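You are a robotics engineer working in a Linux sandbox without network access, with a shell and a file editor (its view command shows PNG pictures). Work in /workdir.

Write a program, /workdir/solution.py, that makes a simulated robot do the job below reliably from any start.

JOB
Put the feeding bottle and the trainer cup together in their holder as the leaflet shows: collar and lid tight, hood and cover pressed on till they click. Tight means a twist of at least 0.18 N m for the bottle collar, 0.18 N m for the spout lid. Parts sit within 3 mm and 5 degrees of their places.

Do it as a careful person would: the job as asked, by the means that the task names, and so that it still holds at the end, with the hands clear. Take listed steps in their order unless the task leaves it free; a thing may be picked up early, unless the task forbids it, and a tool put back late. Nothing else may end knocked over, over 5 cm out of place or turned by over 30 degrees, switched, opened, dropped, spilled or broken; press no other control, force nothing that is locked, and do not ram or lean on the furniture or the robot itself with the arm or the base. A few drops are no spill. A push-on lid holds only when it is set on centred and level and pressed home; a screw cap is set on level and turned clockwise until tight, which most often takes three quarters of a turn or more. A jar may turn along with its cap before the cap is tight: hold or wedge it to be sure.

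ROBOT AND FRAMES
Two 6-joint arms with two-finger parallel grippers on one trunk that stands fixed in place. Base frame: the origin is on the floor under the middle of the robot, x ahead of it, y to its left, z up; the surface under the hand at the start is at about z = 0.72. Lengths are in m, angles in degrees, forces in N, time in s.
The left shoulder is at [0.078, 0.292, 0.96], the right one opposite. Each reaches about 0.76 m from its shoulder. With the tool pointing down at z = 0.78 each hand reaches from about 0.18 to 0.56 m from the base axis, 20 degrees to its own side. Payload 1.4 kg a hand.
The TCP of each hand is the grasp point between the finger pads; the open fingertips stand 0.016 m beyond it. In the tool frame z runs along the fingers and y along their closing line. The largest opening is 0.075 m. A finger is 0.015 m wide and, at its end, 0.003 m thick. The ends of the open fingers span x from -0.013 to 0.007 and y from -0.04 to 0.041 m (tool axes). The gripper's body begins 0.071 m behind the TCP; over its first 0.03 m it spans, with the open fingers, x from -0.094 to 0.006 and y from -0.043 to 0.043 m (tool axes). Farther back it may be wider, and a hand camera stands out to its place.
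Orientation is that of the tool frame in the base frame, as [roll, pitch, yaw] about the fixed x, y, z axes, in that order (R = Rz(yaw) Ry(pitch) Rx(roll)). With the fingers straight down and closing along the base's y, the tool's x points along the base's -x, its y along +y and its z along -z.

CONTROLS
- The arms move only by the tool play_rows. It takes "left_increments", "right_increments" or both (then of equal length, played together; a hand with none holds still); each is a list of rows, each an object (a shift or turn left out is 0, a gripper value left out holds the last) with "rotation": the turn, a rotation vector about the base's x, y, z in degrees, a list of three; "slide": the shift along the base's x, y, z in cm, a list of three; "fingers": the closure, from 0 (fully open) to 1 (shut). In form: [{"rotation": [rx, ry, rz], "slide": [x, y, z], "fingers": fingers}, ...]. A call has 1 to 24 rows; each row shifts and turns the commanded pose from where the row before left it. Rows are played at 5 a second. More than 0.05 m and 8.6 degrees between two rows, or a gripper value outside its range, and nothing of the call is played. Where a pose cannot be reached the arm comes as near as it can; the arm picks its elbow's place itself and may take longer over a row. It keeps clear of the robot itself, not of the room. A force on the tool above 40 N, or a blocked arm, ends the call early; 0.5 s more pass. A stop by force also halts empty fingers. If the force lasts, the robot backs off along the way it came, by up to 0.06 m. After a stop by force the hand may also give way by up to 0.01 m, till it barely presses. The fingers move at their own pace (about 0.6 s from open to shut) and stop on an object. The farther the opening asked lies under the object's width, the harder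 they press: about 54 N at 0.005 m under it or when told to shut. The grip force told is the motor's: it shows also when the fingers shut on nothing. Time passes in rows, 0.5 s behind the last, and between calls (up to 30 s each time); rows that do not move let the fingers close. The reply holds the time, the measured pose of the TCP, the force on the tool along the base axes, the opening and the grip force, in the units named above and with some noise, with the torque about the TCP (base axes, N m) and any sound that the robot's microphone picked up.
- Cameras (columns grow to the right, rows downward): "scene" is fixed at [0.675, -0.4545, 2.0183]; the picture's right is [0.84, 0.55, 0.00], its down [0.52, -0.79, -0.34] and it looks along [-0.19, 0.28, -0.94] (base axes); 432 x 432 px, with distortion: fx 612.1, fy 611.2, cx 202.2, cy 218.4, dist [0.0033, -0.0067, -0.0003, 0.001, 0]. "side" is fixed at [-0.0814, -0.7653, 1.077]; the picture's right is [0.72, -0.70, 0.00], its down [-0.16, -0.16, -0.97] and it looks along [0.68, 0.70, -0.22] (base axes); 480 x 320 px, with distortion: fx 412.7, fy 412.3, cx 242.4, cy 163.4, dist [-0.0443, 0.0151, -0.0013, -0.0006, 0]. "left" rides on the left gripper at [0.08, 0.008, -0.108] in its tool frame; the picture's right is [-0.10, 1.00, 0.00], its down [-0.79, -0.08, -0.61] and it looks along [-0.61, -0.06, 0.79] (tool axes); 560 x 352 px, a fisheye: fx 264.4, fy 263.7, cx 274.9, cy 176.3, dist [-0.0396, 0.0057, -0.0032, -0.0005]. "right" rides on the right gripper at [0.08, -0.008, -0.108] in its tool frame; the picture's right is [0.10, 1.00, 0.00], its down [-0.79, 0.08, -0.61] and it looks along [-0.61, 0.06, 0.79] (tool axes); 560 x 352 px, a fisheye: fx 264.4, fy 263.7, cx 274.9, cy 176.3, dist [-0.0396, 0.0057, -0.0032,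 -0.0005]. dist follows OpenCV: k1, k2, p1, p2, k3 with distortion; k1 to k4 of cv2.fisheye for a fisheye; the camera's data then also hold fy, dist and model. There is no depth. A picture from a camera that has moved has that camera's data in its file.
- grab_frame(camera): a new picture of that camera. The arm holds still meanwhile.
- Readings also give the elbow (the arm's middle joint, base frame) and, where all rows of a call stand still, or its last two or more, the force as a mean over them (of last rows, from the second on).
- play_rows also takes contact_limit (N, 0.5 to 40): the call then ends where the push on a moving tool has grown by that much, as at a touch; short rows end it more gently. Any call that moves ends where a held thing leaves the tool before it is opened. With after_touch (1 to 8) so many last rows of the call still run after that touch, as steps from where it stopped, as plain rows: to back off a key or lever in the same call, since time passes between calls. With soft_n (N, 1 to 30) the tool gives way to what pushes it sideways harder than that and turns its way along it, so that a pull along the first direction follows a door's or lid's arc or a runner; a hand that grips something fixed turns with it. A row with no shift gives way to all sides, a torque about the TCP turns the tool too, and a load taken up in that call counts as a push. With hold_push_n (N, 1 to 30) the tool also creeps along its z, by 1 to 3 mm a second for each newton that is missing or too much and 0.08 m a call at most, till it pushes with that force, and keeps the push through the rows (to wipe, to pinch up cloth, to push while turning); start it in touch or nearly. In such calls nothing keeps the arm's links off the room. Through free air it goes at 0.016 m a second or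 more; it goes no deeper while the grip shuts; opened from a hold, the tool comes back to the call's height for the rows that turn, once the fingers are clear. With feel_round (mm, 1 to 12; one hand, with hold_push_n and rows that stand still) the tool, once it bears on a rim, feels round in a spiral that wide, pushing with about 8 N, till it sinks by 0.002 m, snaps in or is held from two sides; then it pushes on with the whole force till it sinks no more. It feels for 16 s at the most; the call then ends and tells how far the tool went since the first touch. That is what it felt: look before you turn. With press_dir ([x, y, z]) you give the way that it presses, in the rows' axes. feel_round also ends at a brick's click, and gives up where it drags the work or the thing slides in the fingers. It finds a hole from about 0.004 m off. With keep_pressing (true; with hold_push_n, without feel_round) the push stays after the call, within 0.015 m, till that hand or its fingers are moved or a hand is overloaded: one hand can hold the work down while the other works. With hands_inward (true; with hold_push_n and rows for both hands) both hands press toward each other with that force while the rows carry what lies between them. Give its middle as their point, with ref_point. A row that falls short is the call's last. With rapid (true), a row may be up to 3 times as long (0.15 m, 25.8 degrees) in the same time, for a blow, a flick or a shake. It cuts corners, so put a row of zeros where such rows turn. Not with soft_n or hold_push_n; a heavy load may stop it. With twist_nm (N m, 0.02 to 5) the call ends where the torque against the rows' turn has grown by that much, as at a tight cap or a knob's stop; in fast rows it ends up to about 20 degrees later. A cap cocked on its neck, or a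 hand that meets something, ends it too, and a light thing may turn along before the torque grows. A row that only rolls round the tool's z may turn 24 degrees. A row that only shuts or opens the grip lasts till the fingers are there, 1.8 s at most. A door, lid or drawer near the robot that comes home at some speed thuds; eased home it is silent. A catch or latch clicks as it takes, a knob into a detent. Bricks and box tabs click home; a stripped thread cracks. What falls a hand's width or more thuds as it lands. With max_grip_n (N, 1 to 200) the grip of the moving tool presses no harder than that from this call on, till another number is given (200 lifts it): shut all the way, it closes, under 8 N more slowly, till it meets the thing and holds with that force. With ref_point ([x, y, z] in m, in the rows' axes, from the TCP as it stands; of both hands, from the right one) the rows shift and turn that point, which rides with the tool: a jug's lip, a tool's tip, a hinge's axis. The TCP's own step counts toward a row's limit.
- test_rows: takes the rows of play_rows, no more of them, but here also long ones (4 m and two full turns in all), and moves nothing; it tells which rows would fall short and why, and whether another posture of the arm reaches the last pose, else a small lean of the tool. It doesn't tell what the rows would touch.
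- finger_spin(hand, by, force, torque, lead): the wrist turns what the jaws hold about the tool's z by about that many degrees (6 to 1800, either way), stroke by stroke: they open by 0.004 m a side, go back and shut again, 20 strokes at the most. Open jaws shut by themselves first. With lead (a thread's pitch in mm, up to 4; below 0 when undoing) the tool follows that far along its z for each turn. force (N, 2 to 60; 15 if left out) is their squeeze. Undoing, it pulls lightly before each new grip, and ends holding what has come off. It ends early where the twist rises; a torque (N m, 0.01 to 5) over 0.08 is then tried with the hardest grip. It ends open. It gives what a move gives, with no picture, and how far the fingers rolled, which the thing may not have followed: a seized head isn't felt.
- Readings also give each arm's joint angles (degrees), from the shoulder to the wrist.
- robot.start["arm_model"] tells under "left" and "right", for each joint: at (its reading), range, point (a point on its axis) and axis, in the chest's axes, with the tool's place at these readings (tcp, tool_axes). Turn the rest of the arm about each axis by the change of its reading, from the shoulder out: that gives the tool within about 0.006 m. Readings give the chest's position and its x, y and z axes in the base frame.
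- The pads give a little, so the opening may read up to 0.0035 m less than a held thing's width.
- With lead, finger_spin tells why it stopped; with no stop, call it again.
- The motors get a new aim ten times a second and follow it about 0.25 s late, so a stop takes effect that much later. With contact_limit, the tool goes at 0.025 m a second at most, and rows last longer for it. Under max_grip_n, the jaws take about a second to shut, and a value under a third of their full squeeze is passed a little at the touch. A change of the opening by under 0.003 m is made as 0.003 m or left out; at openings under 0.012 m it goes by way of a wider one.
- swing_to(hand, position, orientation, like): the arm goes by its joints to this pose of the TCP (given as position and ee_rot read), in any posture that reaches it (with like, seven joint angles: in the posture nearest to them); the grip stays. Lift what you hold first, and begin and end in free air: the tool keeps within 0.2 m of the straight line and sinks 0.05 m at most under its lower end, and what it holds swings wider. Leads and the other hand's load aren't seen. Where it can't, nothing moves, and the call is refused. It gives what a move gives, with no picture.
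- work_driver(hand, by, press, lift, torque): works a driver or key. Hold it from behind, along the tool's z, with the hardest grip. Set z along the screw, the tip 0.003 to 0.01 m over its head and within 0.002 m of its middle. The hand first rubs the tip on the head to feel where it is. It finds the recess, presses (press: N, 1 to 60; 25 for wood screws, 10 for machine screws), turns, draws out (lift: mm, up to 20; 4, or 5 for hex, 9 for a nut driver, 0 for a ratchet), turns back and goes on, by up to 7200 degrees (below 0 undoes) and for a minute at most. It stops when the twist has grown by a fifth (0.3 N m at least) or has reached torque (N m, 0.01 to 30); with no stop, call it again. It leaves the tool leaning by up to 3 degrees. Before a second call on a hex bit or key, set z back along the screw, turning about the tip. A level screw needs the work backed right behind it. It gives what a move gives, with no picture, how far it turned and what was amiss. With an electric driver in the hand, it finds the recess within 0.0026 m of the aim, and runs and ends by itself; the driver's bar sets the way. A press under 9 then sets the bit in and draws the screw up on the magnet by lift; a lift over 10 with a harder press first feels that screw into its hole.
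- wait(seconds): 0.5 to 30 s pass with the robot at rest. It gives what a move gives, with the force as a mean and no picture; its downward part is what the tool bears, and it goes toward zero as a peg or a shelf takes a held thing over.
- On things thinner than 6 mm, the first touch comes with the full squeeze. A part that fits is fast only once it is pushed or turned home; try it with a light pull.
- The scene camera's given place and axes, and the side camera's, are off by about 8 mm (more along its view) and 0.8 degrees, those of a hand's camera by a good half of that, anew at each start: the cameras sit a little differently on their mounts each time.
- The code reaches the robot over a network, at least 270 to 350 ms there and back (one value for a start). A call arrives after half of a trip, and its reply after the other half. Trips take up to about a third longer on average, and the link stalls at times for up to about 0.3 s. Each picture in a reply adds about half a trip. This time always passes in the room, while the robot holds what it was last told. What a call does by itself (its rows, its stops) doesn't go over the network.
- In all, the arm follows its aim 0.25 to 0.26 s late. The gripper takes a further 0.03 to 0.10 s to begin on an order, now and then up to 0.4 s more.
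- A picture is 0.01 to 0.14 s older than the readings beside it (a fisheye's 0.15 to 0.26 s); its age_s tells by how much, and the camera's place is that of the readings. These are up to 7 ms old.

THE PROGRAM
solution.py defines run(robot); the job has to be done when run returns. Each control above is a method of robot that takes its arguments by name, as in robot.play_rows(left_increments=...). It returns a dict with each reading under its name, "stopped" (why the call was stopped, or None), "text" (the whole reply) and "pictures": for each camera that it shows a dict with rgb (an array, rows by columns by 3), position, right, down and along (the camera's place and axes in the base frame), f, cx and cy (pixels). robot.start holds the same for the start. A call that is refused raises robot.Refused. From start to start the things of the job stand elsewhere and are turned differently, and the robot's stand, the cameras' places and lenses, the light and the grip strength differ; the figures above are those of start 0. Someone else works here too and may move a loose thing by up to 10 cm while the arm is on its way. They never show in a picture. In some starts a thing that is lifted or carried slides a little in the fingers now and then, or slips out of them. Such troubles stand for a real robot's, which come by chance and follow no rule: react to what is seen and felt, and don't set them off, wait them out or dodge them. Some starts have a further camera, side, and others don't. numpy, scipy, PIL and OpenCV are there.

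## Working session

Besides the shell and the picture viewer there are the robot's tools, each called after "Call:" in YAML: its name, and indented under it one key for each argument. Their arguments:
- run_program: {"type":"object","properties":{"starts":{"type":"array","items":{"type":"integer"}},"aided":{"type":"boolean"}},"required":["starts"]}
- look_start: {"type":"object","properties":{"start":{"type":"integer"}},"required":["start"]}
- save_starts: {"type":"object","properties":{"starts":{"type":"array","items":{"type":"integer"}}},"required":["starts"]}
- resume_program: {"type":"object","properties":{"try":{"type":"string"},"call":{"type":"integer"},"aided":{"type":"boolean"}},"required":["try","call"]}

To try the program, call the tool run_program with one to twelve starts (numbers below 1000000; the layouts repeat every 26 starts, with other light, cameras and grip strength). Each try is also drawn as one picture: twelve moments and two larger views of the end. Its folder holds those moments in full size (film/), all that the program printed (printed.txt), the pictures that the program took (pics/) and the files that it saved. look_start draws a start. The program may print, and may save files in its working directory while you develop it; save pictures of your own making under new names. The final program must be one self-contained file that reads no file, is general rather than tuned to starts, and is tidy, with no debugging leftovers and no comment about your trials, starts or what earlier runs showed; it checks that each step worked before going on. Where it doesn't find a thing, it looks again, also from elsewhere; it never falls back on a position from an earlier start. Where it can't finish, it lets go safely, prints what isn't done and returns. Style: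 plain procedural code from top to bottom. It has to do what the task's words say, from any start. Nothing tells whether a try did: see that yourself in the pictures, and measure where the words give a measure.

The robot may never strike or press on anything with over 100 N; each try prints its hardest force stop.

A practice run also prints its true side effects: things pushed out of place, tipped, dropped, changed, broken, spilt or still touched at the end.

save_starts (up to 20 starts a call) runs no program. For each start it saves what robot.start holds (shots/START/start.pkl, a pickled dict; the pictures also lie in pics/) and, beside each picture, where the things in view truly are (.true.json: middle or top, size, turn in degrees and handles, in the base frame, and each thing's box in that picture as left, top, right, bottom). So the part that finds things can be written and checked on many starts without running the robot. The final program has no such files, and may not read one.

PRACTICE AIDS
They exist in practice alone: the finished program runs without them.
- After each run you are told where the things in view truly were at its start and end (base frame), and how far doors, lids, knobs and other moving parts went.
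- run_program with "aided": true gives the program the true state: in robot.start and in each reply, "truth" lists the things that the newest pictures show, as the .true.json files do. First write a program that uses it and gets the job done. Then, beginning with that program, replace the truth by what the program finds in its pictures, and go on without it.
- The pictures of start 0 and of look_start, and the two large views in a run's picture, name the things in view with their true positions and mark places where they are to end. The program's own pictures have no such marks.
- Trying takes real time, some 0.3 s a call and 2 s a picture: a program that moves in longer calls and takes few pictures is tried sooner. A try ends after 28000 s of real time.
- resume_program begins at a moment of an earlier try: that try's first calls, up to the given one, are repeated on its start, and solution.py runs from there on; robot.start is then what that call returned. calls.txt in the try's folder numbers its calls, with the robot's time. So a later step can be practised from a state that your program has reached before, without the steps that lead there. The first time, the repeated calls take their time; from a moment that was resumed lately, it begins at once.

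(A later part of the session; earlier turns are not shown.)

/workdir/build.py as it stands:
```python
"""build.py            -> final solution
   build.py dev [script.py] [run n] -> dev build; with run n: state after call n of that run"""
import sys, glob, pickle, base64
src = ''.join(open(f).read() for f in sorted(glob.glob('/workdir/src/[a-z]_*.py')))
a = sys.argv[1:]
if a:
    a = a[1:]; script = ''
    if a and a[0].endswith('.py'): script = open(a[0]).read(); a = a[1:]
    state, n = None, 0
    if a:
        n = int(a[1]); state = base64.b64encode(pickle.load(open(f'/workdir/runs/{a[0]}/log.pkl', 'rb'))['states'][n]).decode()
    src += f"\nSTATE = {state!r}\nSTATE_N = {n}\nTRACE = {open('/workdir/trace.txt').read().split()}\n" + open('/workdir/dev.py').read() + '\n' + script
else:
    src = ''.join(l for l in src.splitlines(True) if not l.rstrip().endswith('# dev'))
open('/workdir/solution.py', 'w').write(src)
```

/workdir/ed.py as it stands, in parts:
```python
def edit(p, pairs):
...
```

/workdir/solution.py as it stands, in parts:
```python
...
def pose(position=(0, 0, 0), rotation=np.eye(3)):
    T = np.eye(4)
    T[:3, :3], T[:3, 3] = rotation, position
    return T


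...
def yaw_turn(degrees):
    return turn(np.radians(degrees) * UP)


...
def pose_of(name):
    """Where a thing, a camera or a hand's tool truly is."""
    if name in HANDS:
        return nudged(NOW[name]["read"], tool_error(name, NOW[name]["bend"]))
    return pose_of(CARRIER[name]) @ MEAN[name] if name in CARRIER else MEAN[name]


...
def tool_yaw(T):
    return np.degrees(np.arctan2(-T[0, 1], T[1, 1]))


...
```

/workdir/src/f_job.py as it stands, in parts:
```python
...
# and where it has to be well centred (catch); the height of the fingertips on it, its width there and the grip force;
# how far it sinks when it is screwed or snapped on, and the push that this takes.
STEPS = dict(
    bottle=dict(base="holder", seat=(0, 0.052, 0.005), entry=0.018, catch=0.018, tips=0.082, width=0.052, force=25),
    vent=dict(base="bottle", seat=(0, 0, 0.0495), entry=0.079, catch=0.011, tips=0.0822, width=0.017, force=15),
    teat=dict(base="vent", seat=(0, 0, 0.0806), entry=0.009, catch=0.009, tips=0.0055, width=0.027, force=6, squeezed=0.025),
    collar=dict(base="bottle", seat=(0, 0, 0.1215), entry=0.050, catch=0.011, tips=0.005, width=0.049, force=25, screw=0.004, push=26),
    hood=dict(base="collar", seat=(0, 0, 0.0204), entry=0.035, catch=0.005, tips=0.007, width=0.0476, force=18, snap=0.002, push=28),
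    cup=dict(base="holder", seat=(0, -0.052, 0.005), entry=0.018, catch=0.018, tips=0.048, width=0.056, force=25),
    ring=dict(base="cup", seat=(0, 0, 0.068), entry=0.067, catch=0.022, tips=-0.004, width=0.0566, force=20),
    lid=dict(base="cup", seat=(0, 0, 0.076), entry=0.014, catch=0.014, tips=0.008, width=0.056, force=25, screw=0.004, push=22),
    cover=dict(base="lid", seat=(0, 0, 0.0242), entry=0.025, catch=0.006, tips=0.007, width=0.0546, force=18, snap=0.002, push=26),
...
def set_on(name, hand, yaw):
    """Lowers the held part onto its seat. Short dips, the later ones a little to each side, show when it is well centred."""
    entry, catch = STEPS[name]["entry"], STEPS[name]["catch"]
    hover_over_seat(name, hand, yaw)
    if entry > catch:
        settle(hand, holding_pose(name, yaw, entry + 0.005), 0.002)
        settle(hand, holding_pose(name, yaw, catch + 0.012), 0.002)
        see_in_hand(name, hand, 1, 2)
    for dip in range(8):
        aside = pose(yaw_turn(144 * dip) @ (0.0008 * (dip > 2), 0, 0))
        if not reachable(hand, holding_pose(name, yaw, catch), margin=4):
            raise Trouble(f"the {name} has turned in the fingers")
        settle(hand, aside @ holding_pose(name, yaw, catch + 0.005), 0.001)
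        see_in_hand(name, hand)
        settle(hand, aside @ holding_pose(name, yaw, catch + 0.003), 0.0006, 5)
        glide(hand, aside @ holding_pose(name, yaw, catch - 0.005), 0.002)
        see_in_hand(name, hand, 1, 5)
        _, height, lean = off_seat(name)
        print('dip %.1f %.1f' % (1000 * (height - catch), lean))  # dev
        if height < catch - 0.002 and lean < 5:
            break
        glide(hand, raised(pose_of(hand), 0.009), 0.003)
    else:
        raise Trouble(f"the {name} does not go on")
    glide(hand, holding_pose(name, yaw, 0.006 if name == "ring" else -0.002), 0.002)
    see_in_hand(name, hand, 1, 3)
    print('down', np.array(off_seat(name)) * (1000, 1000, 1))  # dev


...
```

```bash
cd /workdir && cat > t40.py <<'E'
import glob, numpy as np, collections
rows=[]
for f in sorted(glob.glob('runs/034_*/printed.txt')):
    for l in open(f):
        if l.startswith('EXP'):
            p=l.split(); rows.append((f.split('/')[1],p[1],int(p[2]),float(p[3]),int(p[4]),*map(float,p[5:])))
for name in ('teat','ring'):
    print(name)
    for off in (-2,-1,0,1):
        print(' off',off,[ (pace, '%d/%d'%(sum(r[4] for r in rows if r[1]==name and r[2]==off and r[3]==pace), sum(1 for r in rows if r[1]==name and r[2]==off and r[3]==pace))) for pace in (0.002,0.0008)])
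    for run in sorted({r[0] for r in rows}):
        print('  ',run,[ '%d/%d'%(sum(r[4] for r in rows if r[0]==run and r[1]==name and r[2]==off), sum(1 for r in rows if r[0]==run and r[1]==name and r[2]==off)) for off in (-2,-1,0,1)])
    R=np.array([r[2:] for r in rows if r[1]==name])
    for lo,hi in ((-9,-2),(-2,-1.2),(-1.2,-0.5),(-0.5,0.3),(0.3,1),(1,9)):
        m=(R[:,3]>=lo)&(R[:,3]<hi); print('   startx',lo,hi,m.sum(),R[m,2].mean().round(2) if m.any() else '', 'dx',(R[m,6]-R[m,3]).mean().round(2) if m.any() else '')
E
python3 t40.py; grep -v EXP runs/034_start1063/printed.txt | tail -40; grep "EXP ring" runs/034_start1063/printed.txt
```

```text
teat
 off -2 [(0.002, '12/15'), (0.0008, '10/15')]
 off -1 [(0.002, '12/15'), (0.0008, '11/15')]
 off 0 [(0.002, '9/15'), (0.0008, '8/15')]
 off 1 [(0.002, '5/15'), (0.0008, '6/15')]
   034_start0 ['4/6', '5/6', '4/6', '2/6']
   034_start1046 ['4/6', '3/6', '2/6', '0/6']
   034_start1063 ['5/6', '4/6', '5/6', '4/6']
   034_start32 ['6/6', '5/6', '2/6', '1/6']
   034_start33 ['3/6', '6/6', '4/6', '4/6']
   startx -9 -2 18 0.67 dx 1.66
   startx -2 -1.2 21 0.76 dx 1.18
   startx -1.2 -0.5 22 0.73 dx 0.55
   startx -0.5 0.3 25 0.52 dx 0.61
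   startx 0.3 1 12 0.75 dx 0.02
   startx 1 9 22 0.32 dx 0.0
ring
 off -2 [(0.002, '10/15'), (0.0008, '10/15')]
 off -1 [(0.002, '11/15'), (0.0008, '10/15')]
 off 0 [(0.002, '14/15'), (0.0008, '12/15')]
 off 1 [(0.002, '7/15'), (0.0008, '7/15')]
   034_start0 ['2/6', '4/6', '5/6', '4/6']
   034_start1046 ['5/6', '3/6', '5/6', '3/6']
   034_start1063 ['6/6', '5/6', '6/6', '3/6']
   034_start32 ['4/6', '6/6', '6/6', '1/6']
   034_start33 ['3/6', '3/6', '4/6', '3/6']
   startx -9 -2 20 0.75 dx 1.68
   startx -2 -1.2 16 0.75 dx 1.09
   startx -1.2 -0.5 24 0.71 dx 0.27
   startx -0.5 0.3 26 0.77 dx -0.12
   startx 0.3 1 15 0.53 dx 0.48
   startx 1 9 19 0.47 dx -0.31
  #802 t1117 r 16x cmd[164.8 318.7 -81.4] rot[ -1.2   6.1 -40.2] mv[164.8 319.8 -74.3] F[-4.8 -2.2  0.3] Tz0.06 op74.9 g0   
  #803 t1118 r 1x cmd[-6.8 -3.7  1.6] rot[-0.5  1.  -0.2] mv[-4.3 -3.4 -4.1] F[ 2.2  2.1 -0.5] Tz0.08 op74.9 g0   
 #804 fit r ?cup true[ 22. -51.   3.] yaw-88.0 tilt62 err[-21.4  -2.2   2.3] lean0.7 | 
NOTE examine ring []
  #805 t1125 r 1x cmd[ 3.6  1.9 28. ] rot[ 0.9 -1.2  0.6] mv[ 0.4  0.1 20.3] F[ 0.9  0.5 -1.1] Tz0.04 op74.9 g0   
  #806 t1128 r 11x cmd[  7.6 -16.4 -13.2] rot[ 1.4 -3.1 59.9] mv[  7.2 -14.4   0.3] F[0.2 0.3 0.5] Tz-0.08 op74.9 g0   
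  #807 t1129 r 1x cmd[ -1.6  -1.2 -21.4] rot[-0.1  0.1 -0.1] mv[  0.4  -1.6 -21.6] F[4.2 2.6 0.9] Tz-0.04 op74.9 g0   
 #808 fit r ?cup true[ 22. -51.   3.] yaw-88.0 tilt62 err[-21.4  -2.3   2.3] lean0.7 | BAD ['cup']
NOTE examine ring []
  #809 t1136 r 1x cmd[ 2.5  0.5 32.7] rot[ 0.8 -1.3  0.2] mv[-1.7 -2.6 19. ] F[-4.7 -1.4 -0.6] Tz-0.05 op74.9 g0   
  #810 t1140 r 15x cmd[-170.6 -298.2   54.3] rot[  0.1  -1.8 -20.4] mv[-167.  -293.    62.9] F[2.7 0.1 1.7] Tz-0.04 op74.9 g0   
  #811 t1140 r 1x cmd[ 2.3  0.1 -7.6] rot[0.3 0.7 0.2] mv[ 1.8 -0.5 -3.7] F[-0.8  1.3  1.2] Tz-0.07 op74.9 g0   
  #812 t1143 l 9x cmd[ 102.1 -182.7   -8.1] rot[ 4.5  5.4 16.9] mv[  98.6 -181.4   -9.8] F[-1.5  1.  -0.7] Tz-0.04 op74.9 g0   
 #813 fit l ?cup true[ 22. -51.   3.] yaw-88.0 tilt62 err[-21.4  -2.2   2.3] lean0.7 | BAD ['cup']
 #813 fit l ?cup true[ 22. -51.   3.] yaw-88.0 tilt62 err[-21.4  -2.2   2.3] lean0.7 | BAD ['cup']
  #814 t1150 l 9x cmd[-104.4  183.3    8. ] rot[ -4.5  -5.  -17.5] mv[-96.3 182.8   8.6] F[ 2.3 -0.2 -0.2] Tz0.07 op74.9 g0   
  #815 t1154 r 16x cmd[ 50.4 320.1  -3.9] rot[ -4.6  12.5 -41.5] mv[ 50.1 318.7  -4.2] F[-4.4 -5.  -1.7] Tz0.04 op74.9 g0   
 #816 fit r cup true[ 22. -51.   3.] yaw-88.0 tilt62 err[-21.4  -2.2   2.3] lean0.7 | 
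 #816 fit r cup true[ 22. -51.   3.] yaw-88.0 tilt62 err[-21.5  -2.2   2.3] lean0.7 | 
  #817 t1163 r 14x cmd[  71.7 -247.7    6.4] rot[ 1.3 -6.9 50. ] mv[  75.1 -247.6    1.4] F[ 2.1 -0.4  0.3] Tz-0.05 op74.9 g0   
 #818 fit r ?cup true[ 22. -51.   3.] yaw-88.0 tilt62 err[-21.5  -2.2   2.3] lean0.7 | BAD ['cup']
 #818 fit r ?cup true[ 22. -51.   3.] yaw-88.0 tilt62 err[-21.4  -2.2   2.3] lean0.7 | BAD ['cup']
  #819 t1170 r 11x cmd[-129.7   65.6   -2.1] rot[  0.8   3.7 -50.3] mv[-131.8   67.     0.7] F[2.9 0.8 1.6] Tz0.04 op74.9 g0   
 #820 fit r ?cup true[ 22. -51.   3.] yaw-88.0 tilt62 err[-21.5  -2.2   2.3] lean0.7 | BAD ['cup']
 #820 fit r ?cup true[ 22. -51.   3.] yaw-88.0 tilt62 err[-21.5  -2.2   2.3] lean0.7 | BAD ['cup']
  #821 t1177 r 13x cmd[   3.3 -138.2    4.7] rot[  1.5 -10.6  42. ] mv[   3.  -140.3    4.1] F[ 2.2 -0.6  1.2] Tz-0.03 op74.9 g0   
  #822 t1181 l 16x cmd[  63.2 -314.1   -8.5] rot[ 6.3  5.2 42.2] mv[  58.9 -313.3   -5.5] F[-3.3  2.9 -2.4] Tz-0.05 op74.9 g0   
 #823 fit l ?cup true[ 22. -51.   3.] yaw-88.0 tilt62 err[-21.5  -2.2   2.3] lean0.7 | BAD ['cup']
 #823 fit l ?cup true[ 22. -51.   3.] yaw-88.0 tilt62 err[-21.5  -2.2   2.3] lean0.7 | BAD ['cup']
  #824 t1191 l 15x cmd[ 63.4 243.    7.1] rot[ -2.6   1.6 -50.6] mv[ 65.  239.2   0. ] F[-2.1 -0.5 -1.3] Tz0.03 op74.9 g0   
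  #825 t1192 l 1x cmd[ 9.2  2.9 -6.7] rot[ 0.7 -0.4  0. ] mv[4.5 2.2 0.3] F[-1.4  0.1 -0.4] Tz0.02 op74.9 g0   
 #826 fit l ?cup true[ 22. -51.   3.] yaw-88.0 tilt62 err[-21.5  -2.2   2.3] lean0.7 | BAD ['cup']
 #826 fit l ?cup true[ 22. -51.   3.] yaw-88.0 tilt62 err[-21.5  -2.2   2.3] lean0.7 | BAD ['cup']
  #827 t1198 l 11x cmd[-130.4  -62.3    0.8] rot[ 0.1 -1.9 50.5] mv[-123.9  -61.    -2. ] F[ 2.5 -0.3  1.4] Tz-0.04 op74.9 g0   
 #828 fit l ?cup true[ 22. -51.   3.] yaw-88.0 tilt62 err[-21.5  -2.1   2.3] lean0.7 | BAD ['cup']
 #828 fit l ?cup true[ 22. -51.   3.] yaw-88.0 tilt62 err[-21.5  -2.1   2.3] lean0.7 | BAD ['cup']
The ring is not to be found.
  #829 t1205 l 12x cmd[ -1.1 132.6  11.9] rot[ -3.7  -5.8 -42.5] mv[ -1.6 133.3   8.1] F[ 0.  -1.4 -1.4] Tz0.07 op74.9 g0   
Not done: ring, lid, cover.
                                                                                                                                                                                                                                                                                                                                                                                                                                                                                                                                                                                                                                                                                                                                                                                                                                                                                                                                                                                                                                                                                                                                                                                                                                                                                                                                                                                                                                                                                                                                                                                                                                             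                                                                                                                                                                                                                                                                                                                                                                                                                                                                                                                                                                                                                                                                                                                                                                                                                                                                                                                                                                                                                                                                                                                                                                                                                                                                                                                                                                                                                                                                           
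EXP ring -2 0.002 1 -1.8 0.0 24.0 -1.7 0.8 18.8 0.7
EXP ring -1 0.0008 1 -2.3 -0.4 24.0 -0.6 1.1 20.0 0.2
EXP ring -1 0.0008 1 -0.0 -0.5 24.3 -1.9 -0.0 17.0 0.1
EXP ring 1 0.0008 1 0.1 -1.2 26.2 -1.1 -0.1 16.7 0.5
EXP ring 1 0.0008 0 1.1 0.4 25.5 2.4 0.6 21.9 0.3
EXP ring 1 0.002 1 2.5 -0.0 26.2 0.8 0.3 16.2 0.4
EXP ring 1 0.002 1 1.1 0.3 24.5 0.3 -0.2 18.5 0.4
EXP ring 0 0.002 1 -0.3 -0.2 25.6 0.0 -0.5 19.4 0.4
EXP ring -2 0.002 1 -2.6 -0.4 23.9 -2.1 -0.2 17.9 0.5
EXP ring 0 0.0008 1 -0.1 -0.3 25.2 -0.3 -0.4 19.4 0.5
EXP ring 0 0.0008 1 -1.1 -0.6 24.3 -1.0 -0.2 16.9 0.4
EXP ring 1 0.002 0 1.3 0.4 25.0 1.8 1.3 22.0 0.6
EXP ring 0 0.0008 1 0.0 -0.3 25.0 -1.7 -0.3 18.7 0.5
EXP ring -2 0.002 1 -3.4 -1.2 23.9 -1.8 -0.3 18.4 0.6
EXP ring -1 0.0008 1 -1.2 -1.3 25.7 -1.7 0.1 18.0 0.6
EXP ring 0 0.002 1 -0.4 -0.2 24.8 -1.3 0.1 18.2 0.5
EXP ring -1 0.002 1 -1.1 0.5 25.6 -1.1 0.2 18.3 0.6
EXP ring -2 0.0008 1 -1.8 0.3 25.9 -2.5 0.1 18.4 0.6
EXP ring -1 0.002 1 -1.2 0.3 25.3 -1.8 -0.0 18.0 0.7
EXP ring 1 0.0008 0 1.1 0.0 25.4 1.8 0.4 21.6 0.6
EXP ring -2 0.0008 1 -2.8 -0.7 25.4 -1.9 -0.1 15.5 0.9
EXP ring -2 0.0008 1 -2.3 -0.0 24.7 -2.2 -0.1 17.0 0.7
EXP ring -1 0.002 0 -1.8 -0.6 24.2 0.4 0.2 20.1 0.8
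EXP ring 0 0.002 1 -0.0 -0.5 25.1 0.9 -0.5 17.4 0.5
```

```bash
cd /workdir && cat src/e_motion.py
```

```text
# ---------------------------------------------------------------- moving the hands

FULL_OPENING, EMPTY_OPENING = 0.075, 0.001
FINGERTIP = np.array([0.004, 0.0, 0.016])
DEAD_BAND = np.radians([0.15, 0.8, 0.5, 0.38, 0.35, 0.34])      # how far a joint's command leads before the joint moves
STIFFNESS = np.array([80.0, 80.0, 80.0, 10.0, 10.0, 10.0])       # N m for each radian
POSTURE = np.radians([10, 35, 85, 35, 90, 0])
SIDE = dict(left=1, right=-1)
OTHER = dict(left="right", right="left")


class Trouble(Exception):
    """A step did not work."""


def play(hand, commands, opening=None, pressing=False, **options):
    """Plays rows that lead through the commanded poses. They may end early while pressing, or where the grip goes slack."""
    state, rows = NOW[hand], []
    for before, after in zip([state["command"]] + commands, commands):
        step = step_between(before, after)
        count = int(max(np.linalg.norm(step[:3]) / 0.045, np.linalg.norm(step[3:]) / np.radians(8))) + 1
        rows += [dict(slide=(100 * step[:3] / count).tolist(), rotation=np.degrees(step[3:] / count).tolist()) for _ in range(count)]
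    if opening is not None:
        rows[0]["fingers"] = float(np.clip(1 - opening / FULL_OPENING, 0, 1))
    for first in range(0, len(rows), 24):
        try:
            reply = note(NOW["robot"].play_rows(**{hand + "_increments": rows[first:first + 24]}, **options))
        except NOW["robot"].Refused as refusal:
            raise Trouble(f"a move of the {hand} hand was refused: {refusal}")
        if reply["stopped"] or "reach" in reply["text"]:
            state["command"] = state["read"]
            if pressing or "left the tool" in str(reply["stopped"]):
                return reply
            raise Trouble(f"the {hand} hand was stopped: {reply['stopped'] or 'out of reach'}")
    state["command"] = commands[-1]
    return reply


def reading_for(hand, T, angles):
    """What the tool reads when it is truly at T, in about this posture."""
    return nudged(T, -tool_error(hand, bend_slope(hand, angles)))


def pose_with(hand, angles):
    """Where the tool truly is at these joint angles."""
    return nudged(forward(hand, angles)[0], tool_error(hand, bend_slope(hand, angles)))


def joints_for(hand, T, angles=POSTURE, margin=4):
    """The joint angles with which the tool is truly at T, or as near as it comes."""
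    for _ in range(2):
        angles = joints_near(hand, reading_for(hand, T, angles), angles, margin, 8)
    return angles


def lead_of(hand):
    """How far each joint's command is ahead of the joint."""
    return joints_near(hand, NOW[hand]["command"], NOW[hand]["angles"], rounds=6) - NOW[hand]["angles"]


def strain_for(hand, angles, push):
    """How far the soft joints' commands must lie beyond the joints for this downward push (N)."""
    return -push * forward(hand, angles)[1][2] / STIFFNESS


def follow(hand, path, push=0.0, **options):
    """Leads the tool through true poses. Each joint's command runs ahead by what its friction and the push take."""
    angles, lead, commands = NOW[hand]["angles"], np.clip(lead_of(hand), -DEAD_BAND, DEAD_BAND), []
    for T, force in zip(path, np.broadcast_to(push, len(path))):
        goal = joints_for(hand, T, angles)
        angles, lead = goal, np.clip(lead + 4 * (goal - angles), -DEAD_BAND, DEAD_BAND)
        commands.append(forward(hand, angles + lead + strain_for(hand, angles, force))[0])
    return play(hand, commands, **options)


def ease_off(hand):
    """Takes all push off the tool, which stays where it is."""
    step = step_between(NOW[hand]["command"], NOW[hand]["read"])
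    play(hand, [nudged(NOW[hand]["command"], share * step) for share in (0.25, 0.5, 0.75, 1)])


def distance(A, B):
    return np.linalg.norm(LEVER * step_between(A, B))


def line_to(hand, target, pace=0.025):
    here = pose_of(hand)
    step = step_between(here, target)
    count = int(max(np.linalg.norm(step[:3]) / pace, np.linalg.norm(step[3:]) / np.radians(5))) + 1
    return [nudged(here, share * step) for share in np.arange(1, count + 1) / count]


def glide(hand, target, pace=0.025):
    """One straight move to a true pose of the tool."""
    return follow(hand, line_to(hand, target, pace))


def sweep(hand, path, opening=None):
    """A move through free air. What the joints fall short of its end shows where their commands truly are."""
    follow(hand, path, opening=opening)
    angles = NOW[hand]["angles"]
    short = joints_for(hand, path[-1], angles) - angles
    NOW[hand]["command"] = forward(hand, angles + lead_of(hand) - np.clip(0.5 * short, -0.5 * DEAD_BAND, 0.5 * DEAD_BAND))[0]


def settle(hand, target, tolerance=0.001, tries=4):
    """Moves and corrects till the tool is at the target, more exactly sideways than in height."""
    for _ in range(tries):
        miss = step_between(pose_of(hand), target)
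        if np.linalg.norm(miss[:3] * (1, 1, 0.5)) < tolerance and np.linalg.norm(miss[3:]) < 20 * tolerance:
            return
        sweep(hand, line_to(hand, target, 0.006))
    if np.linalg.norm(pose_of(hand)[:3, 3] - target[:3, 3]) > 0.008:
        raise Trouble(f"the {hand} hand does not get to its place")


def lower(hand, target):
    """Lowers the tool step by step to the target, or till what it holds stands on something."""
    for T in line_to(hand, target, 0.008):
        sweep(hand, [T])
        if pose_of(hand)[2, 3] > T[2, 3] + 0.006:
            ease_off(hand)
            return


def set_fingers(hand, opening, force=200):
    return play(hand, [NOW[hand]["command"]] * 3, opening, max_grip_n=force)


def tool_pose(tip, yaw, tilt):
    """The tool with its fingertips at a point, tilted away from the robot's side and turned about the vertical."""
    R = yaw_turn(yaw) @ turn(np.radians([0, -tilt, 0])) @ DOWN
    return pose(tip - R @ FINGERTIP, R)


def tool_yaw(T):
    return np.degrees(np.arctan2(-T[0, 1], T[1, 1]))


def swung(T, centre, degrees):
    """T turned about the vertical through the centre."""
    return pose(centre, yaw_turn(degrees)) @ pose(-centre) @ T


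def bearing_from(hand, point):
    return np.degrees(np.arctan2(*(point - ARMS[hand]["points"][0])[1::-1]))


def reachable(hand, T, push=0.0, margin=7):
    """Whether the arm can take its tool to this true pose, and push down there without its command running too far ahead."""
    angles = joints_for(hand, T, margin=margin)
    low, high = ARMS[hand]["range"].T + np.radians([[3], [-3]])
    strained = angles + strain_for(hand, angles, push)
    ahead = np.linalg.norm(forward(hand, strained)[0][:3, 3] - forward(hand, angles)[0][:3, 3])
    return distance(pose_with(hand, angles), T) < 0.0015 and (low < strained).all() and (strained < high).all() and ahead < 0.135


def carried_by(carrier):
    return [name for name in PARTS if name in KNOWN and CARRIER.get(name) == carrier]


def with_load(name):
    """The thing and all that moves with it."""
    return [name] + [part for load in carried_by(name) for part in with_load(load)]


def obstacles(hand, ignored=()):
    """Points on all that the hand must keep clear of: things, the tray's posts and rim, the leaflet and the other hand."""
    names = KNOWN - set(ignored) - set(with_load(hand)) - {"tray"}
    points = [apply(pose_of(name), SURFACE[name]) for name in sorted(names)]
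    if OTHER[hand] not in ignored:
        points.append(apply(pose_of(OTHER[hand]), surface_points(gripper_solids(NOW[OTHER[hand]]["opening"]) + WRIST)))
    if "tray" in KNOWN:
        points.append(apply(pose_of("tray"), np.r_[TRAY_RELIEF, LEAFLET]))
    return np.vstack(points)


def hand_solids(hand, opening=None):
    """The convex solids of a hand and of what it holds."""
    solids = gripper_solids(NOW[hand]["opening"] if opening is None else opening) + WRIST
    return solids + [block(1000 * apply(MEAN[name], SURFACE[name]), DARK) for name in carried_by(hand)]


def clearance(solids, T, points, floor=TRAY_TOP):
    """About the least distance between the solids, placed at T, and the points or the floor."""
    local = apply(inverse(T), points[np.linalg.norm(points - T[:3, 3], axis=1) < 0.3])
    gaps = [apply(T, solid["corners"])[:, 2].min() - floor for solid in solids]
    for solid in solids:
        near = local[((local > solid["corners"].min(0) - 0.04) & (local < solid["corners"].max(0) + 0.04)).all(1)]
        gaps.append((near @ solid["planes"][:, :3].T + solid["planes"][:, 3]).max(1).min(initial=0.04))
    return min(gaps)


def travel(hand, target, opening=None):
    """Up, across at the lowest height that clears everything, and down to the target. A held jar gets room to slide down."""
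    here, target = pose_of(hand), pose_with(hand, joints_for(hand, target))
    solids, points = hand_solids(hand), obstacles(hand)
    sag = 0.03 if {"bottle", "cup"} & set(carried_by(hand)) else 0
    lowest = min(here[2, 3], target[2, 3]) if KNOWN >= set(PARTS) else TRAY_TOP + 0.17
    for height in np.arange(lowest, 1.02, 0.012):
        first, last = (joints_for(hand, raised(T, max(0, height - T[2, 3]))) for T in (here, target))
        rows = int(max(distance(pose_with(hand, first), pose_with(hand, last)) / 0.025, abs(last - first).max() / np.radians(6))) + 1
        path = [pose_with(hand, angles) for angles in np.linspace(first, last, 2 * rows + 1)]
        if all(clearance(solids, raised(T, -sag), points) > 0.018 for T in path):
            break
    for leg, (goal, nearness) in enumerate(((path[0], 0.004), (path[-1], 0.008), (target, 0.004))):
        for attempt in range(3):
            miss = step_between(pose_of(hand), goal)
            if np.linalg.norm(miss[:3]) < nearness and np.linalg.norm(miss[3:]) < 0.05:
                break
            sweep(hand, path[2::2] if (leg, attempt) == (1, 0) else line_to(hand, goal), opening if leg else None)
    if distance(pose_of(hand), target) > 0.025:
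        raise Trouble(f"the {hand} hand does not get to its place")


def park(hand):
    """Takes the hand out of the way."""
    middle = pose_of("holder")[1, 3] if "holder" in KNOWN else 0.07 * SIDE[hand]
    target = tool_pose(np.array([0.33, middle + 0.35 * SIDE[hand], 0.94]), -42 * SIDE[hand], 22)
    if distance(pose_of(hand), target) > 0.025:
        travel(hand, target, FULL_OPENING)


def watch(hand, point, sinking):
    """Brings the idle hand to where its camera sees the point from the side, clear of the other hand as that sinks."""
    worker, solids, eye = OTHER[hand], hand_solids(hand, FULL_OPENING), MEAN[hand + " camera"][:3, 3]
    points = obstacles(hand)
    points = np.r_[points + 0.03 * UP, points, points - sinking * UP]
    floor = TRAY_TOP + max([0.03] + [height_of(name) - 0.015 for name in loose_parts()])
    screens = placed_solids({name: (SHAPES[name], pose_of(name)) for name in KNOWN if np.linalg.norm(pose_of(name)[:2, 3] - point[:2]) > 0.03})
    apart = {yaw: abs(yaw - tool_yaw(pose_of(worker))) for yaw in -SIDE[hand] * np.arange(15, 96, 10)}
    views = [(abs(apart[yaw] - 75) / 25 + 20 * far + abs(tilt - 35) / 60, yaw, tilt, far)
             for yaw in apart if apart[yaw] > 38 for tilt in (20, 35, 48) for far in (0.22, 0.25, 0.28, 0.31, 0.35, 0.4)]
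    for _, yaw, tilt, far in sorted(views):
        R, sight = tool_pose(point, yaw, tilt)[:3, :3], unit(FINGERTIP - eye)
        T = pose(point - R @ (eye + far * sight), R)
        rays = unit(point + np.array([[-0.025], [0], [0.025]]) * R[:, 1] - apply(T, eye))
        if cast(screens, apply(T, eye), rays).min() > far and clearance(solids, T, points, floor) > 0.028 and reachable(hand, T):
            return travel(hand, T, FULL_OPENING)
```

```bash
cd /workdir && grep -n "EXP ring" runs/034_start1063/printed.txt | tail -1; n=$(grep -n "EXP ring" runs/034_start1063/printed.txt | tail -1 | cut -d: -f1); sed -n "$((n-3)),$((n+60))p" runs/034_start1063/printed.txt | cut -c1-220
```

```text
840:EXP ring 0 0.002 1 -0.0 -0.5 25.1 0.9 -0.5 17.4 0.5
  #748 t1011 r 5x cmd[ -3.4  -0.3 -11.6] rot[-0.4  0.4  0.3] mv[ 0.1  1.5 -8.3] F[0.8 0.1 1.5] Tz0.02 op56.0 g19   
 #750 fit rl cup true[  1. -52.   5.] yaw-90.0 tilt0 err[-0.2  0.2  0.3] lean0.7 | 
 #750 fit rl ring true[  2.  -52.   90.5] yaw30.0 tilt0 err[-0.3  0.3  0.2] lean0.2 | 
EXP ring 0 0.002 1 -0.0 -0.5 25.1 0.9 -0.5 17.4 0.5
  #751 t1015 r 4x cmd[ 4.7  4.3 27.9] rot[ 1.6 -1.4  0.5] mv[-0.6 -0.2  6.6] F[-0.6 -0.2 -2. ] Tz-0.04 op56.0 g18   
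== #751 set_on ring right 30
  #752 t1019 l 13x cmd[-21.5 297.   70.9] rot[9.1 8.3 2.6] mv[-22.1 295.8  64.8] F[ 1.1 -0.3 -1.3] Tz0.03 op74.9 g0   
  #753 t1020 r 3x cmd[ 0.1 -1.  57.4] rot[-0.   0.1  0.2] mv[-0.3 -1.6 59.6] F[-2.3 -0.6 -2.1] Tz-0.04 op56.0 g18   
  #754 t1024 l 13x cmd[  22.  -296.7  -71. ] rot[-9.1 -8.3 -2.4] mv[  25.5 -295.6  -62.1] F[-1.5  2.   0.5] Tz-0.06 op74.9 g0   
 #756 fit rl ?cup true[-20. -52.  65.] yaw-89.0 tilt24 err[ 20.8   0.2 -59.7] lean0.7 | BAD ['cup']
 #756 fit rl ring true[  1.  -52.  156.5] yaw30.0 tilt0 err[-0.8  0.5  0. ] lean0.2 | 
  #757 t1029 r 2x cmd[ -2.9  -3.  -28.7] rot[-1.   1.6 -0.1] mv[  0.1   0.7 -12.8] F[-2.3 -2.3 -1. ] Tz-0.05 op56.0 g18   
  #758 t1031 r 7x cmd[ -0.4  -0.6 -37.7] rot[-0.   0.1 -0. ] mv[  3.7   2.  -30.4] F[2.  0.2 3.3] Tz-0.01 op56.0 g18   
  #759 t1032 r 2x cmd[-1.1 -0.7 -2.3] rot[-0.2  0.2 -0. ] mv[ 1.3 -0.4 -2.4] F[-2.4 -1.9  1.9] Tz-0.04 op56.0 g19   
  #760 t1033 r 2x cmd[-6.   0.1 -2.4] rot[-0.4  1.2 -0.4] mv[-2.7 -0.3 -0.5] F[1.7 0.1 3.5] Tz0.00 op56.0 g18   
  #761 t1034 r 1x cmd[-0.  -2.6 -1.8] rot[-0.2  0.4 -0.3] mv[-0.7 -1.1 -1. ] F[ 0.1 -0.7  3.3] Tz-0.02 op56.0 g18   
 #763 fit rl ?cup true[-17. -51.  23.] yaw-90.0 tilt23 err[ 17.8  -0.8 -17.7] lean0.7 | BAD ['cup']
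NOTE slide ring 2 0.90 0.90 [ 0.6  0.  -0.6 -0.2  8.8 -0. ]
 #763 fit rl ring true[  0.  -53.  111.5] yaw30.0 tilt8 err[-1.1  0.5  0. ] lean8.5 | 
  #764 t1038 r 2x cmd[3.4 2.4 3.3] rot[ 4.9 -9.9 -0.3] mv[ -0.6   0.1 -10.5] F[ 2.9  1.5 -0.2] Tz0.00 op56.0 g19   
  #765 t1040 r 1x cmd[-2.5 -1.1 -0.3] rot[-0.4  0.2  0.9] mv[-4.9 -2.2 -3.5] F[ 3.6  2.1 -1.5] Tz-0.03 op56.0 g19   
  #766 t1041 r 1x cmd[9.4 2.2 7.9] rot[ 0.9 -1.4 -0.9] mv[ 1.7 -1.1  0.3] F[-1.5 -1.2 -1.6] Tz-0.02 op56.0 g18   
  #767 t1042 r 1x cmd[-0.9  3.1  1.6] rot[ 0.2 -0.2  0.1] mv[0.  2.2 1.3] F[-0.3 -0.4 -1.2] Tz0.02 op56.0 g19   
 #769 fit rl ?cup true[ -5. -54.  20.] yaw-98.0 tilt10 err[  5.8   2.2 -14.7] lean0.7 | BAD ['cup']
 #769 fit rl ring true[ -2.  -54.   97.5] yaw30.0 tilt8 err[-1.2  0.2 -0.2] lean8.1 | 
  #770 t1046 r 2x cmd[-6.  -3.8 -5.6] rot[ 2.7 -6.4  0.4] mv[-0.1 -1.3 -0.3] F[ 4.   3.  -0.7] Tz-0.01 op56.0 g18   
  #771 t1047 r 1x cmd[-1.   0.3  0. ] rot[ 0.4  0.2 -0.6] mv[-1.8  0.3 -0.4] F[ 2.4  1.6 -0.2] Tz0.02 op56.0 g19   
  #772 t1048 r 1x cmd[1.4 0.1 1.1] rot[ 0.  -0.3  0.7] mv[ 0.8 -0.5  0.5] F[-0.6  0.5 -0.1] Tz-0.03 op56.0 g18   
  #773 t1049 r 1x cmd[-0.   1.   0.3] rot[ 0.1 -0.1 -0.6] mv[-0.6  0.6 -0.3] F[ 2.   1.2 -0.7] Tz0.03 op56.0 g18   
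  #774 t1050 r 1x cmd[1.4 0.1 1.2] rot[0.6 0.1 0. ] mv[1.7 0.5 1.4] F[ 2.5  1.8 -0.8] Tz-0.02 op56.0 g19   
  #775 t1052 r 5x cmd[ -4.6  -2.1 -21.8] rot[-1.5  1.3 -0.1] mv[-0.7  0.2 -8. ] F[-0.8 -0.4  0.9] Tz0.03 op56.0 g18   
 #777 fit rl ?cup true[ -4. -53.  19.] yaw-100.0 tilt10 err[  4.2   1.2 -13.7] lean0.8 | 
 #777 fit rl ring true[  1.  -52.   90.5] yaw30.0 tilt0 err[-0.6  0.4  0.6] lean0.2 | 
dip -4.3 0.9
  #778 t1057 r 6x cmd[ -1.   -0.5 -11.6] rot[-0.1 -0.5  0.4] mv[ 5.   2.8 -4.8] F[ 0.  -0.6  2.1] Tz-0.01 op56.0 g19   
 #780 fit rl ?cup true[  2. -51.  16.] yaw-100.0 tilt11 err[ -1.7  -0.4 -10.7] lean0.7 | 
 #780 fit rl ring true[  5.  -50.   86.5] yaw30.0 tilt4 err[-0.1  0.   0.1] lean4.1 | 
down [ 6.5 13.2  4.3]
== #780 release ring right
  #781 t1061 r 4x cmd[ 9.2  5.2 15.6] rot[ 1.5 -2.  -0.4] mv[0.9 0.2 1.1] F[ 2.5  1.3 -0.5] Tz0.02 op56.0 g18   
  #782 t1063 r 3x cmd[0. 0. 0.] rot[-0. -0.  0.] mv[-1.5 -0.9 -1.4] F[-0.5 -0.2 -0.5] Tz0.07 op74.9 g0 {'max_grip_n': 200}  
  #783 t1064 r 2x cmd[ 2.4  1.6 26.3] rot[ 0.5 -0.8 -0. ] mv[-1.8 -0.2 18.4] F[-0.7 -0.7 -2.2] Tz0.03 op74.9 g0   
 #785 fit rl ?ring true[ 33.  -49.   69.5] yaw44.0 tilt52 err[-31.8  -2.2   5.1] lean0.7 | ?cup true[ 22. -51.   3.] yaw-88.0 tilt62 err[-21.6  -0.4   2.3] lean0.7 | BAD ['cup', 'ring']
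Trouble: the ring is not seen on its seat.
== #785 let_go ring
  #786 t1068 r 4x cmd[-4.8 -2.5 -8.2] rot[-0.8  0.9  0.1] mv[-0.8 -0.1 -1.2] F[-0.6  0.1 -0.2] Tz0.01 op74.9 g0   
  #787 t1070 l 4x cmd[ 0.7 -0.8  3.9] rot[-0.4 -0.2 -0.3] mv[1.1 0.4 0.3] F[ 0.4 -0.4  0.2] Tz0.02 op74.9 g0   
  #788 t1071 r 3x cmd[ 2.   1.3 70.1] rot[ 0.6 -1.   0.4] mv[ 0.2 -3.  62.4] F[ 0.7  0.6 -2.8] Tz-0.02 op74.9 g0   
  #789 t1075 r 14x cmd[-122.  -304.9   50.1] rot[-11.2  12.5  10.4] mv[-118.4 -297.6   59.8] F[ 3.5 -0.1  1.8] Tz-0.04 op74.9 g0   
  #790 t1076 r 1x cmd[ 5.2 -1.4 -3. ] rot[0.3 0.7 0.1] mv[-0.2 -1.8 -4.9] F[-2.4  0.8 -0.4] Tz-0.06 op74.9 g0   
  #791 t1077 r 1x cmd[ 0.8 -0.4  1. ] rot[-0.  -0.2  0.1] mv[ 1.2 -1.1  0.8] F[-3.   0.1 -2.6] Tz0.02 op74.9 g0   
  #792 t1081 l 13x cmd[-22.6 296.6  68.3] rot[9.6 8.3 2.6] mv[-23.8 297.2  63. ] F[ 1.4 -0.9 -1.4] Tz0.08 op74.9 g0   
== #792 locate ring
  #793 t1084 r 14x cmd[ 60.6 249.7  -7.7] rot[ -4.1  11.7 -41.7] mv[ 61.  248.8  -5.9] F[-3.8 -2.4 -2. ] Tz0.04 op74.9 g0   
 #794 fit r ?cup true[ 22. -51.   3.] yaw-88.0 tilt62 err[-21.4  -2.2   2.3] lean0.7 | 
 #794 fit r cup true[ 22. -51.   3.] yaw-88.0 tilt62 err[-21.5  -2.4   2.3] lean0.7 | 
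  #795 t1090 r 6x cmd[ 29.  -64.3   5.4] rot[ 0.8 -3.8 25.4] mv[ 31.8 -61.3   1.8] F[3.4 1.8 1.3] Tz-0.07 op74.9 g0   
 #796 fit r ?cup true[ 22. -51.   3.] yaw-88.0 tilt62 err[-21.5  -2.5   2.3] lean0.7 | BAD ['cup']
 #796 fit r ?cup true[ 22. -51.   3.] yaw-88.0 tilt62 err[-21.5  -2.5   2.3] lean0.7 | BAD ['cup']
  #797 t1098 r 9x cmd[ -94.1 -187.6    3.4] rot[ 2.3 -8.2 16.1] mv[ -93.5 -191.2    5.5] F[ 3.1 -0.3  1.8] Tz-0.06 op74.9 g0   
  #798 t1102 l 15x cmd[  72.9 -246.9  -13.4] rot[ 4.7  6.3 42.6] mv[  71.6 -245.5   -8.5] F[-4.5  2.8 -0.9] Tz-0.07 op74.9 g0   
 #799 fit l ?cup true[ 22. -51.   3.] yaw-88.0 tilt62 err[-21.5  -2.5   2.3] lean0.7 | BAD ['cup']
 #799 fit l ring true[ 33.  -49.   69.5] yaw44.0 tilt52 err[ 37.4   6.4 -29.2] lean65.0 | ?cup true[ 22. -51.   3.] yaw-88.0 tilt62 err[-21.5  -2.5   2.3] lean0.7 | BAD ['cup']
== #799 examine ring
```

```bash
cd /workdir && grep -n -i "trouble\|^dip\|^down\|^rest\|Not done" runs/034_start*/printed.txt | cut -c1-200
```

```text
runs/034_start0/printed.txt:46:dip -4.8 0.2
runs/034_start0/printed.txt:50:down [0.5 0.3 0.4]
runs/034_start0/printed.txt:56:rest [0.8 0.1 0. ]
runs/034_start0/printed.txt:100:dip -5.1 0.8
runs/034_start0/printed.txt:104:down [1.8 0.4 0.1]
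runs/034_start0/printed.txt:110:rest [ 0.9 -0.1  0.6]
runs/034_start0/printed.txt:467:dip -5.9 0.6
runs/034_start0/printed.txt:471:down [ 0.6 -0.4  0.8]
runs/034_start0/printed.txt:477:rest [ 0.6 -0.1  0.3]
runs/034_start0/printed.txt:519:dip -5.5 1.0
runs/034_start0/printed.txt:523:down [ 0.8 -0.1  0.1]
runs/034_start0/printed.txt:529:rest [ 1.3 -0.1  0.3]
runs/034_start0/printed.txt:893:dip -4.9 1.0
runs/034_start0/printed.txt:897:down [0.5 6.3 0.9]
runs/034_start0/printed.txt:903:rest [ 0.7 -0.5  0.6]
runs/034_start0/printed.txt:909:Not done: lid, cover.
runs/034_start1046/printed.txt:53:dip -4.2 0.2
runs/034_start1046/printed.txt:57:down [1.3 0.2 0.5]
runs/034_start1046/printed.txt:63:rest [ 0.7 -0.2  0.2]
runs/034_start1046/printed.txt:108:dip -4.4 0.5
runs/034_start1046/printed.txt:112:down [2.6 0.6 0.9]
runs/034_start1046/printed.txt:118:rest [1.5 0.5 0.8]
runs/034_start1046/printed.txt:479:dip -2.9 0.2
runs/034_start1046/printed.txt:483:down [ 0.8 -0.4  0.4]
runs/034_start1046/printed.txt:489:rest [ 0.1 -0.1  0.3]
runs/034_start1046/printed.txt:533:dip -5.8 0.2
runs/034_start1046/printed.txt:537:down [ 0.6 -0.2  0.3]
runs/034_start1046/printed.txt:543:rest [ 0.7 -0.1  0.3]
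runs/034_start1046/printed.txt:904:dip -4.9 0.8
runs/034_start1046/printed.txt:908:down [0.5 5.4 0.5]
runs/034_start1046/printed.txt:914:rest [ 0.5 -0.6  0.5]
runs/034_start1046/printed.txt:919:Not done: lid, cover.
runs/034_start1063/printed.txt:51:dip -4.5 0.4
runs/034_start1063/printed.txt:55:down [1.2 0.2 0.3]
runs/034_start1063/printed.txt:61:rest [ 0.9 -0.2  0. ]
runs/034_start1063/printed.txt:105:dip -8.0 3.4
runs/034_start1063/printed.txt:109:down [1.5 1.2 1.5]
runs/034_start1063/printed.txt:115:rest [0.8 0.5 0.6]
runs/034_start1063/printed.txt:465:dip -4.9 1.5
runs/034_start1063/printed.txt:469:down [ 1.8 -0.4  0.7]
runs/034_start1063/printed.txt:475:rest [1.1 0.  0.8]
runs/034_start1063/printed.txt:512:dip -4.1 0.3
runs/034_start1063/printed.txt:516:down [ 0.7 -0.1  0.2]
runs/034_start1063/printed.txt:522:rest [0.8 0.2 0.2]
runs/034_start1063/printed.txt:870:dip -4.3 0.9
runs/034_start1063/printed.txt:874:down [ 6.5 13.2  4.3]
runs/034_start1063/printed.txt:880:Trouble: the ring is not seen on its seat.
runs/034_start1063/printed.txt:941:Not done: ring, lid, cover.
runs/034_start32/printed.txt:51:dip -2.1 0.4
runs/034_start32/printed.txt:55:down [0.3 0.5 0.2]
runs/034_start32/printed.txt:61:rest [0.6 0.1 0. ]
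runs/034_start32/printed.txt:112:dip -4.4 0.2
runs/034_start32/printed.txt:116:down [2.5 0.6 0.4]
runs/034_start32/printed.txt:122:rest [1.5 0.4 1.1]
runs/034_start32/printed.txt:454:dip 0.3 0.1
runs/034_start32/printed.txt:470:dip 0.1 1.3
runs/034_start32/printed.txt:485:dip -5.4 1.4
runs/034_start32/printed.txt:489:down [ 0.5 -0.   0.9]
runs/034_start32/printed.txt:495:rest [0.7 0.2 0.7]
runs/034_start32/printed.txt:537:dip -2.4 0.4
runs/034_start32/printed.txt:541:down [0.7 0.6 1.2]
runs/034_start32/printed.txt:547:rest [ 0.3 -0.1  0.1]
runs/034_start32/printed.txt:936:dip -4.7 0.5
runs/034_start32/printed.txt:940:down [1.2 7.1 0.7]
runs/034_start32/printed.txt:946:rest [ 0.4 -0.5  0.4]
runs/034_start32/printed.txt:953:Not done: lid, cover.
runs/034_start33/printed.txt:55:dip -2.0 0.1
runs/034_start33/printed.txt:59:down [0.6 0.4 0.1]
runs/034_start33/printed.txt:65:rest [0.9 0.  0. ]
runs/034_start33/printed.txt:116:dip -0.5 2.2
runs/034_start33/printed.txt:132:dip -3.5 0.1
runs/034_start33/printed.txt:136:down [1.2 0.2 0.3]
runs/034_start33/printed.txt:142:rest [1.2 0.2 0.4]
runs/034_start33/printed.txt:502:Trouble: the teat has turned in the fingers.
runs/034_start33/printed.txt:545:Trouble: the fingers do not hold the teat.
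runs/034_start33/printed.txt:591:Trouble: the teat is not seen in the fingers.
runs/034_start33/printed.txt:651:Trouble: the teat is not seen in the fingers.
runs/034_start33/printed.txt:720:dip -2.8 0.2
runs/034_start33/printed.txt:724:down [ 0.9 -0.4  0.6]
runs/034_start33/printed.txt:730:rest [ 1.1 -0.   0.7]
runs/034_start33/printed.txt:777:dip -2.5 0.3
runs/034_start33/printed.txt:781:down [0.9 0.7 0.5]
runs/034_start33/printed.txt:787:rest [ 1.  -0.2  0.2]
runs/034_start33/printed.txt:1141:dip -4.2 0.6
runs/034_start33/printed.txt:1145:down [0.8 8.5 0.7]
runs/034_start33/printed.txt:1151:rest [ 0.4 -0.9  0.2]
runs/034_start33/printed.txt:1156:Not done: lid, cover.
```

```bash
cd /workdir && cat t30.py | head -50; python3 t30.py 2>&1 | tail -40 | cut -c1-200
```

```text
from devlib import *
rows={}
for d in sorted(glob.glob('runs/02[59]*')+glob.glob('runs/03[013]*')):
    L=pickle.load(open(d+'/log.pkl','rb')); C={c['n']:c for c in L['calls']}
    name=None
    for l in open(d+'/printed.txt'):
        m=re.match(r'== #\d+ set_on (\w+) (\w+)',l)
        if m: name,hand=m.groups()
        m=re.match(r'  #(\d+) t',l)
        if m: n=int(m.group(1))
        if l.startswith('dip'):
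            h,lean=map(float,l.split()[1:3]); ok=h<-2 and lean<5
            try:
                dev_restore(L['states'][n-1]); A=pose_of(name); s=seat_of(name); hd=yaw_turn(tool_yaw(pose_of(hand))); q0=NOW[hand]['angles'].copy(); ld=lead_of(hand)
                dev_restore(L['states'][n]); B=pose_of(name); dq=NOW[hand]['angles']-q0
            except KeyError: continue
            rows.setdefault(name,[]).append(np.r_[ok,1000*(A[:3,3]-s[:3,3])@hd,1000*(B[:3,3]-A[:3,3])@hd,np.degrees(dq),np.degrees(ld)])
np.set_printoptions(precision=1)
for k,v in rows.items():
    v=np.array(v)
    for ok in (1,0):
        w=v[v[:,0]==ok]
        if len(w)>2: print(k,'ok' if ok else 'XX',len(w),'start',w[:,1:4].mean(0),w[:,1:3].std(0),'move',w[:,4:7].mean(0),w[:,4:6].std(0),'dq',np.round(w[:,7:13].mean(0),2).tolist())
pickle.dump(rows,open('tmp/dips.pkl','wb'))
bottle ok 27 start [ 0.2 -0.2 21.1] [1.  0.5] move [-0.6  0.2 -7.9] [1.6 1.1] dq [0.01, 0.55, 1.07, -1.59, 0.05, -0.06]
vent ok 25 start [ 0.5 -0.4 14. ] [0.6 0.6] move [-0.5  0.6 -7.8] [1.2 1.1] dq [-0.0, 0.47, 1.17, -1.58, 0.01, -0.02]
teat ok 24 start [-0.1  0.2 11.8] [0.9 0.5] move [-0.  -0.4 -7.7] [1.1 0.9] dq [0.03, 0.41, 1.24, -1.67, -0.09, -0.04]
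teat XX 25 start [ 0.   0.  12.2] [0.5 0.6] move [ 2.4 -0.2 -4.5] [0.9 1. ] dq [0.04, 0.17, 0.97, -1.76, 0.05, 0.05]
collar ok 23 start [ 0.2 -0.  14. ] [0.6 0.4] move [-0.2  0.1 -7.2] [0.8 0.7] dq [-0.03, 0.33, 1.25, -1.65, -0.02, 0.01]
hood ok 23 start [0.2 0.1 8.1] [0.6 0.4] move [-0.  -0.4 -7.7] [0.8 0.8] dq [0.04, 0.23, 1.44, -1.75, -0.07, -0.01]
cup ok 24 start [ 0.1 -0.1 21.1] [1.  0.7] move [-0.5  0.3 -7.4] [1.3 1.2] dq [-0.02, 0.61, 0.79, -1.4, -0.11, 0.01]
ring ok 16 start [ 0.3  0.2 25.6] [1.1 0.6] move [-0.6 -0.3 -8.4] [1.4 0.9] dq [-0.05, 0.65, 0.97, -1.55, -0.04, -0.01]
ring XX 14 start [ 0.4  0.4 25.5] [1.4 1.2] move [ 1.3  0.2 -4.8] [1.3 1.6] dq [-0.02, 0.32, 0.81, -1.6, 0.04, -0.02]
lid ok 20 start [ 0.3 -0.1 17.4] [0.9 0.8] move [-0.2  0.3 -7.8] [1.  1.3] dq [0.01, 0.55, 1.0, -1.58, 0.01, 0.09]
lid XX 3 start [ 0.6 -0.1 17.8] [0.9 0.2] move [ 0.7  0.2 -4.9] [0.3 0.3] dq [-0.01, 0.35, 0.7, -1.3, -0.15, -0.04]
cover ok 20 start [-0.  -0.1  8.9] [0.7 0.5] move [ 0.1  0.4 -7.2] [0.9 0.9] dq [0.03, 0.34, 1.16, -1.63, -0.02, 0.03]
```

```bash
cd /workdir && PYTHONPATH=. python3 - <<'E'
from ed import edit
edit('f_job.py', [
("force=6, squeezed=0.025),", "force=6, squeezed=0.025, drift=0.001),"),
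("width=0.0566, force=20),", "width=0.0566, force=20, drift=0.0006),"),
("force=25, screw=0.004, push=22),", "force=25, screw=0.004, push=22, drift=0.0004),"),
("# how far it sinks when it is screwed or snapped on, and the push that this takes.",
 "# how far it sinks when it is screwed or snapped on, and the push that this takes; for a close fit, how far to aim short\n# because the sinking tool drifts away from the shoulder."),
("        aside = pose(yaw_turn(144 * dip) @ (0.0008 * (dip > 2), 0, 0))\n",
 "        aside = pose(short + yaw_turn(144 * dip) @ (0.0008 * (dip > 1), 0, 0))\n"),
("    for dip in range(8):\n", "    short = yaw_turn(tool_yaw(pose_of(hand))) @ (-STEPS[name].get(\"drift\", 0), 0, 0)\n    for dip in range(8):\n"),
])
E
python3 build.py && python3 chk.py; cp solution.py tmp/final_v2.py; rm -rf tmp/src_v2; cp -r src tmp/src_v2; wc -l solution.py; awk 'length>150' solution.py | wc -l; grep -n "print(" solution.py | cut -c1-160
```

```text
unused top: ['run']
1750 lines; longest 150
1652 print(f"The {name} is tight at a twist of {twist:.2f} N m.")
1704 print(f"The {name} is not to be found.")
1712 print(f"Trouble: {trouble}.")
1746 print(f"Giving up: {trouble}.")
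1750 print("Not done: " + ", ".join(to_do) + "." if to_do else "The bottle and the cup are put together.")
1750 solution.py
0
1652:            print(f"The {name} is tight at a twist of {twist:.2f} N m.")
1704:                    print(f"The {name} is not to be found.")
1712:            print(f"Trouble: {trouble}.")
1746:        print(f"Giving up: {trouble}.")
1750:    print("Not done: " + ", ".join(to_do) + "." if to_do else "The bottle and the cup are put together.")
```

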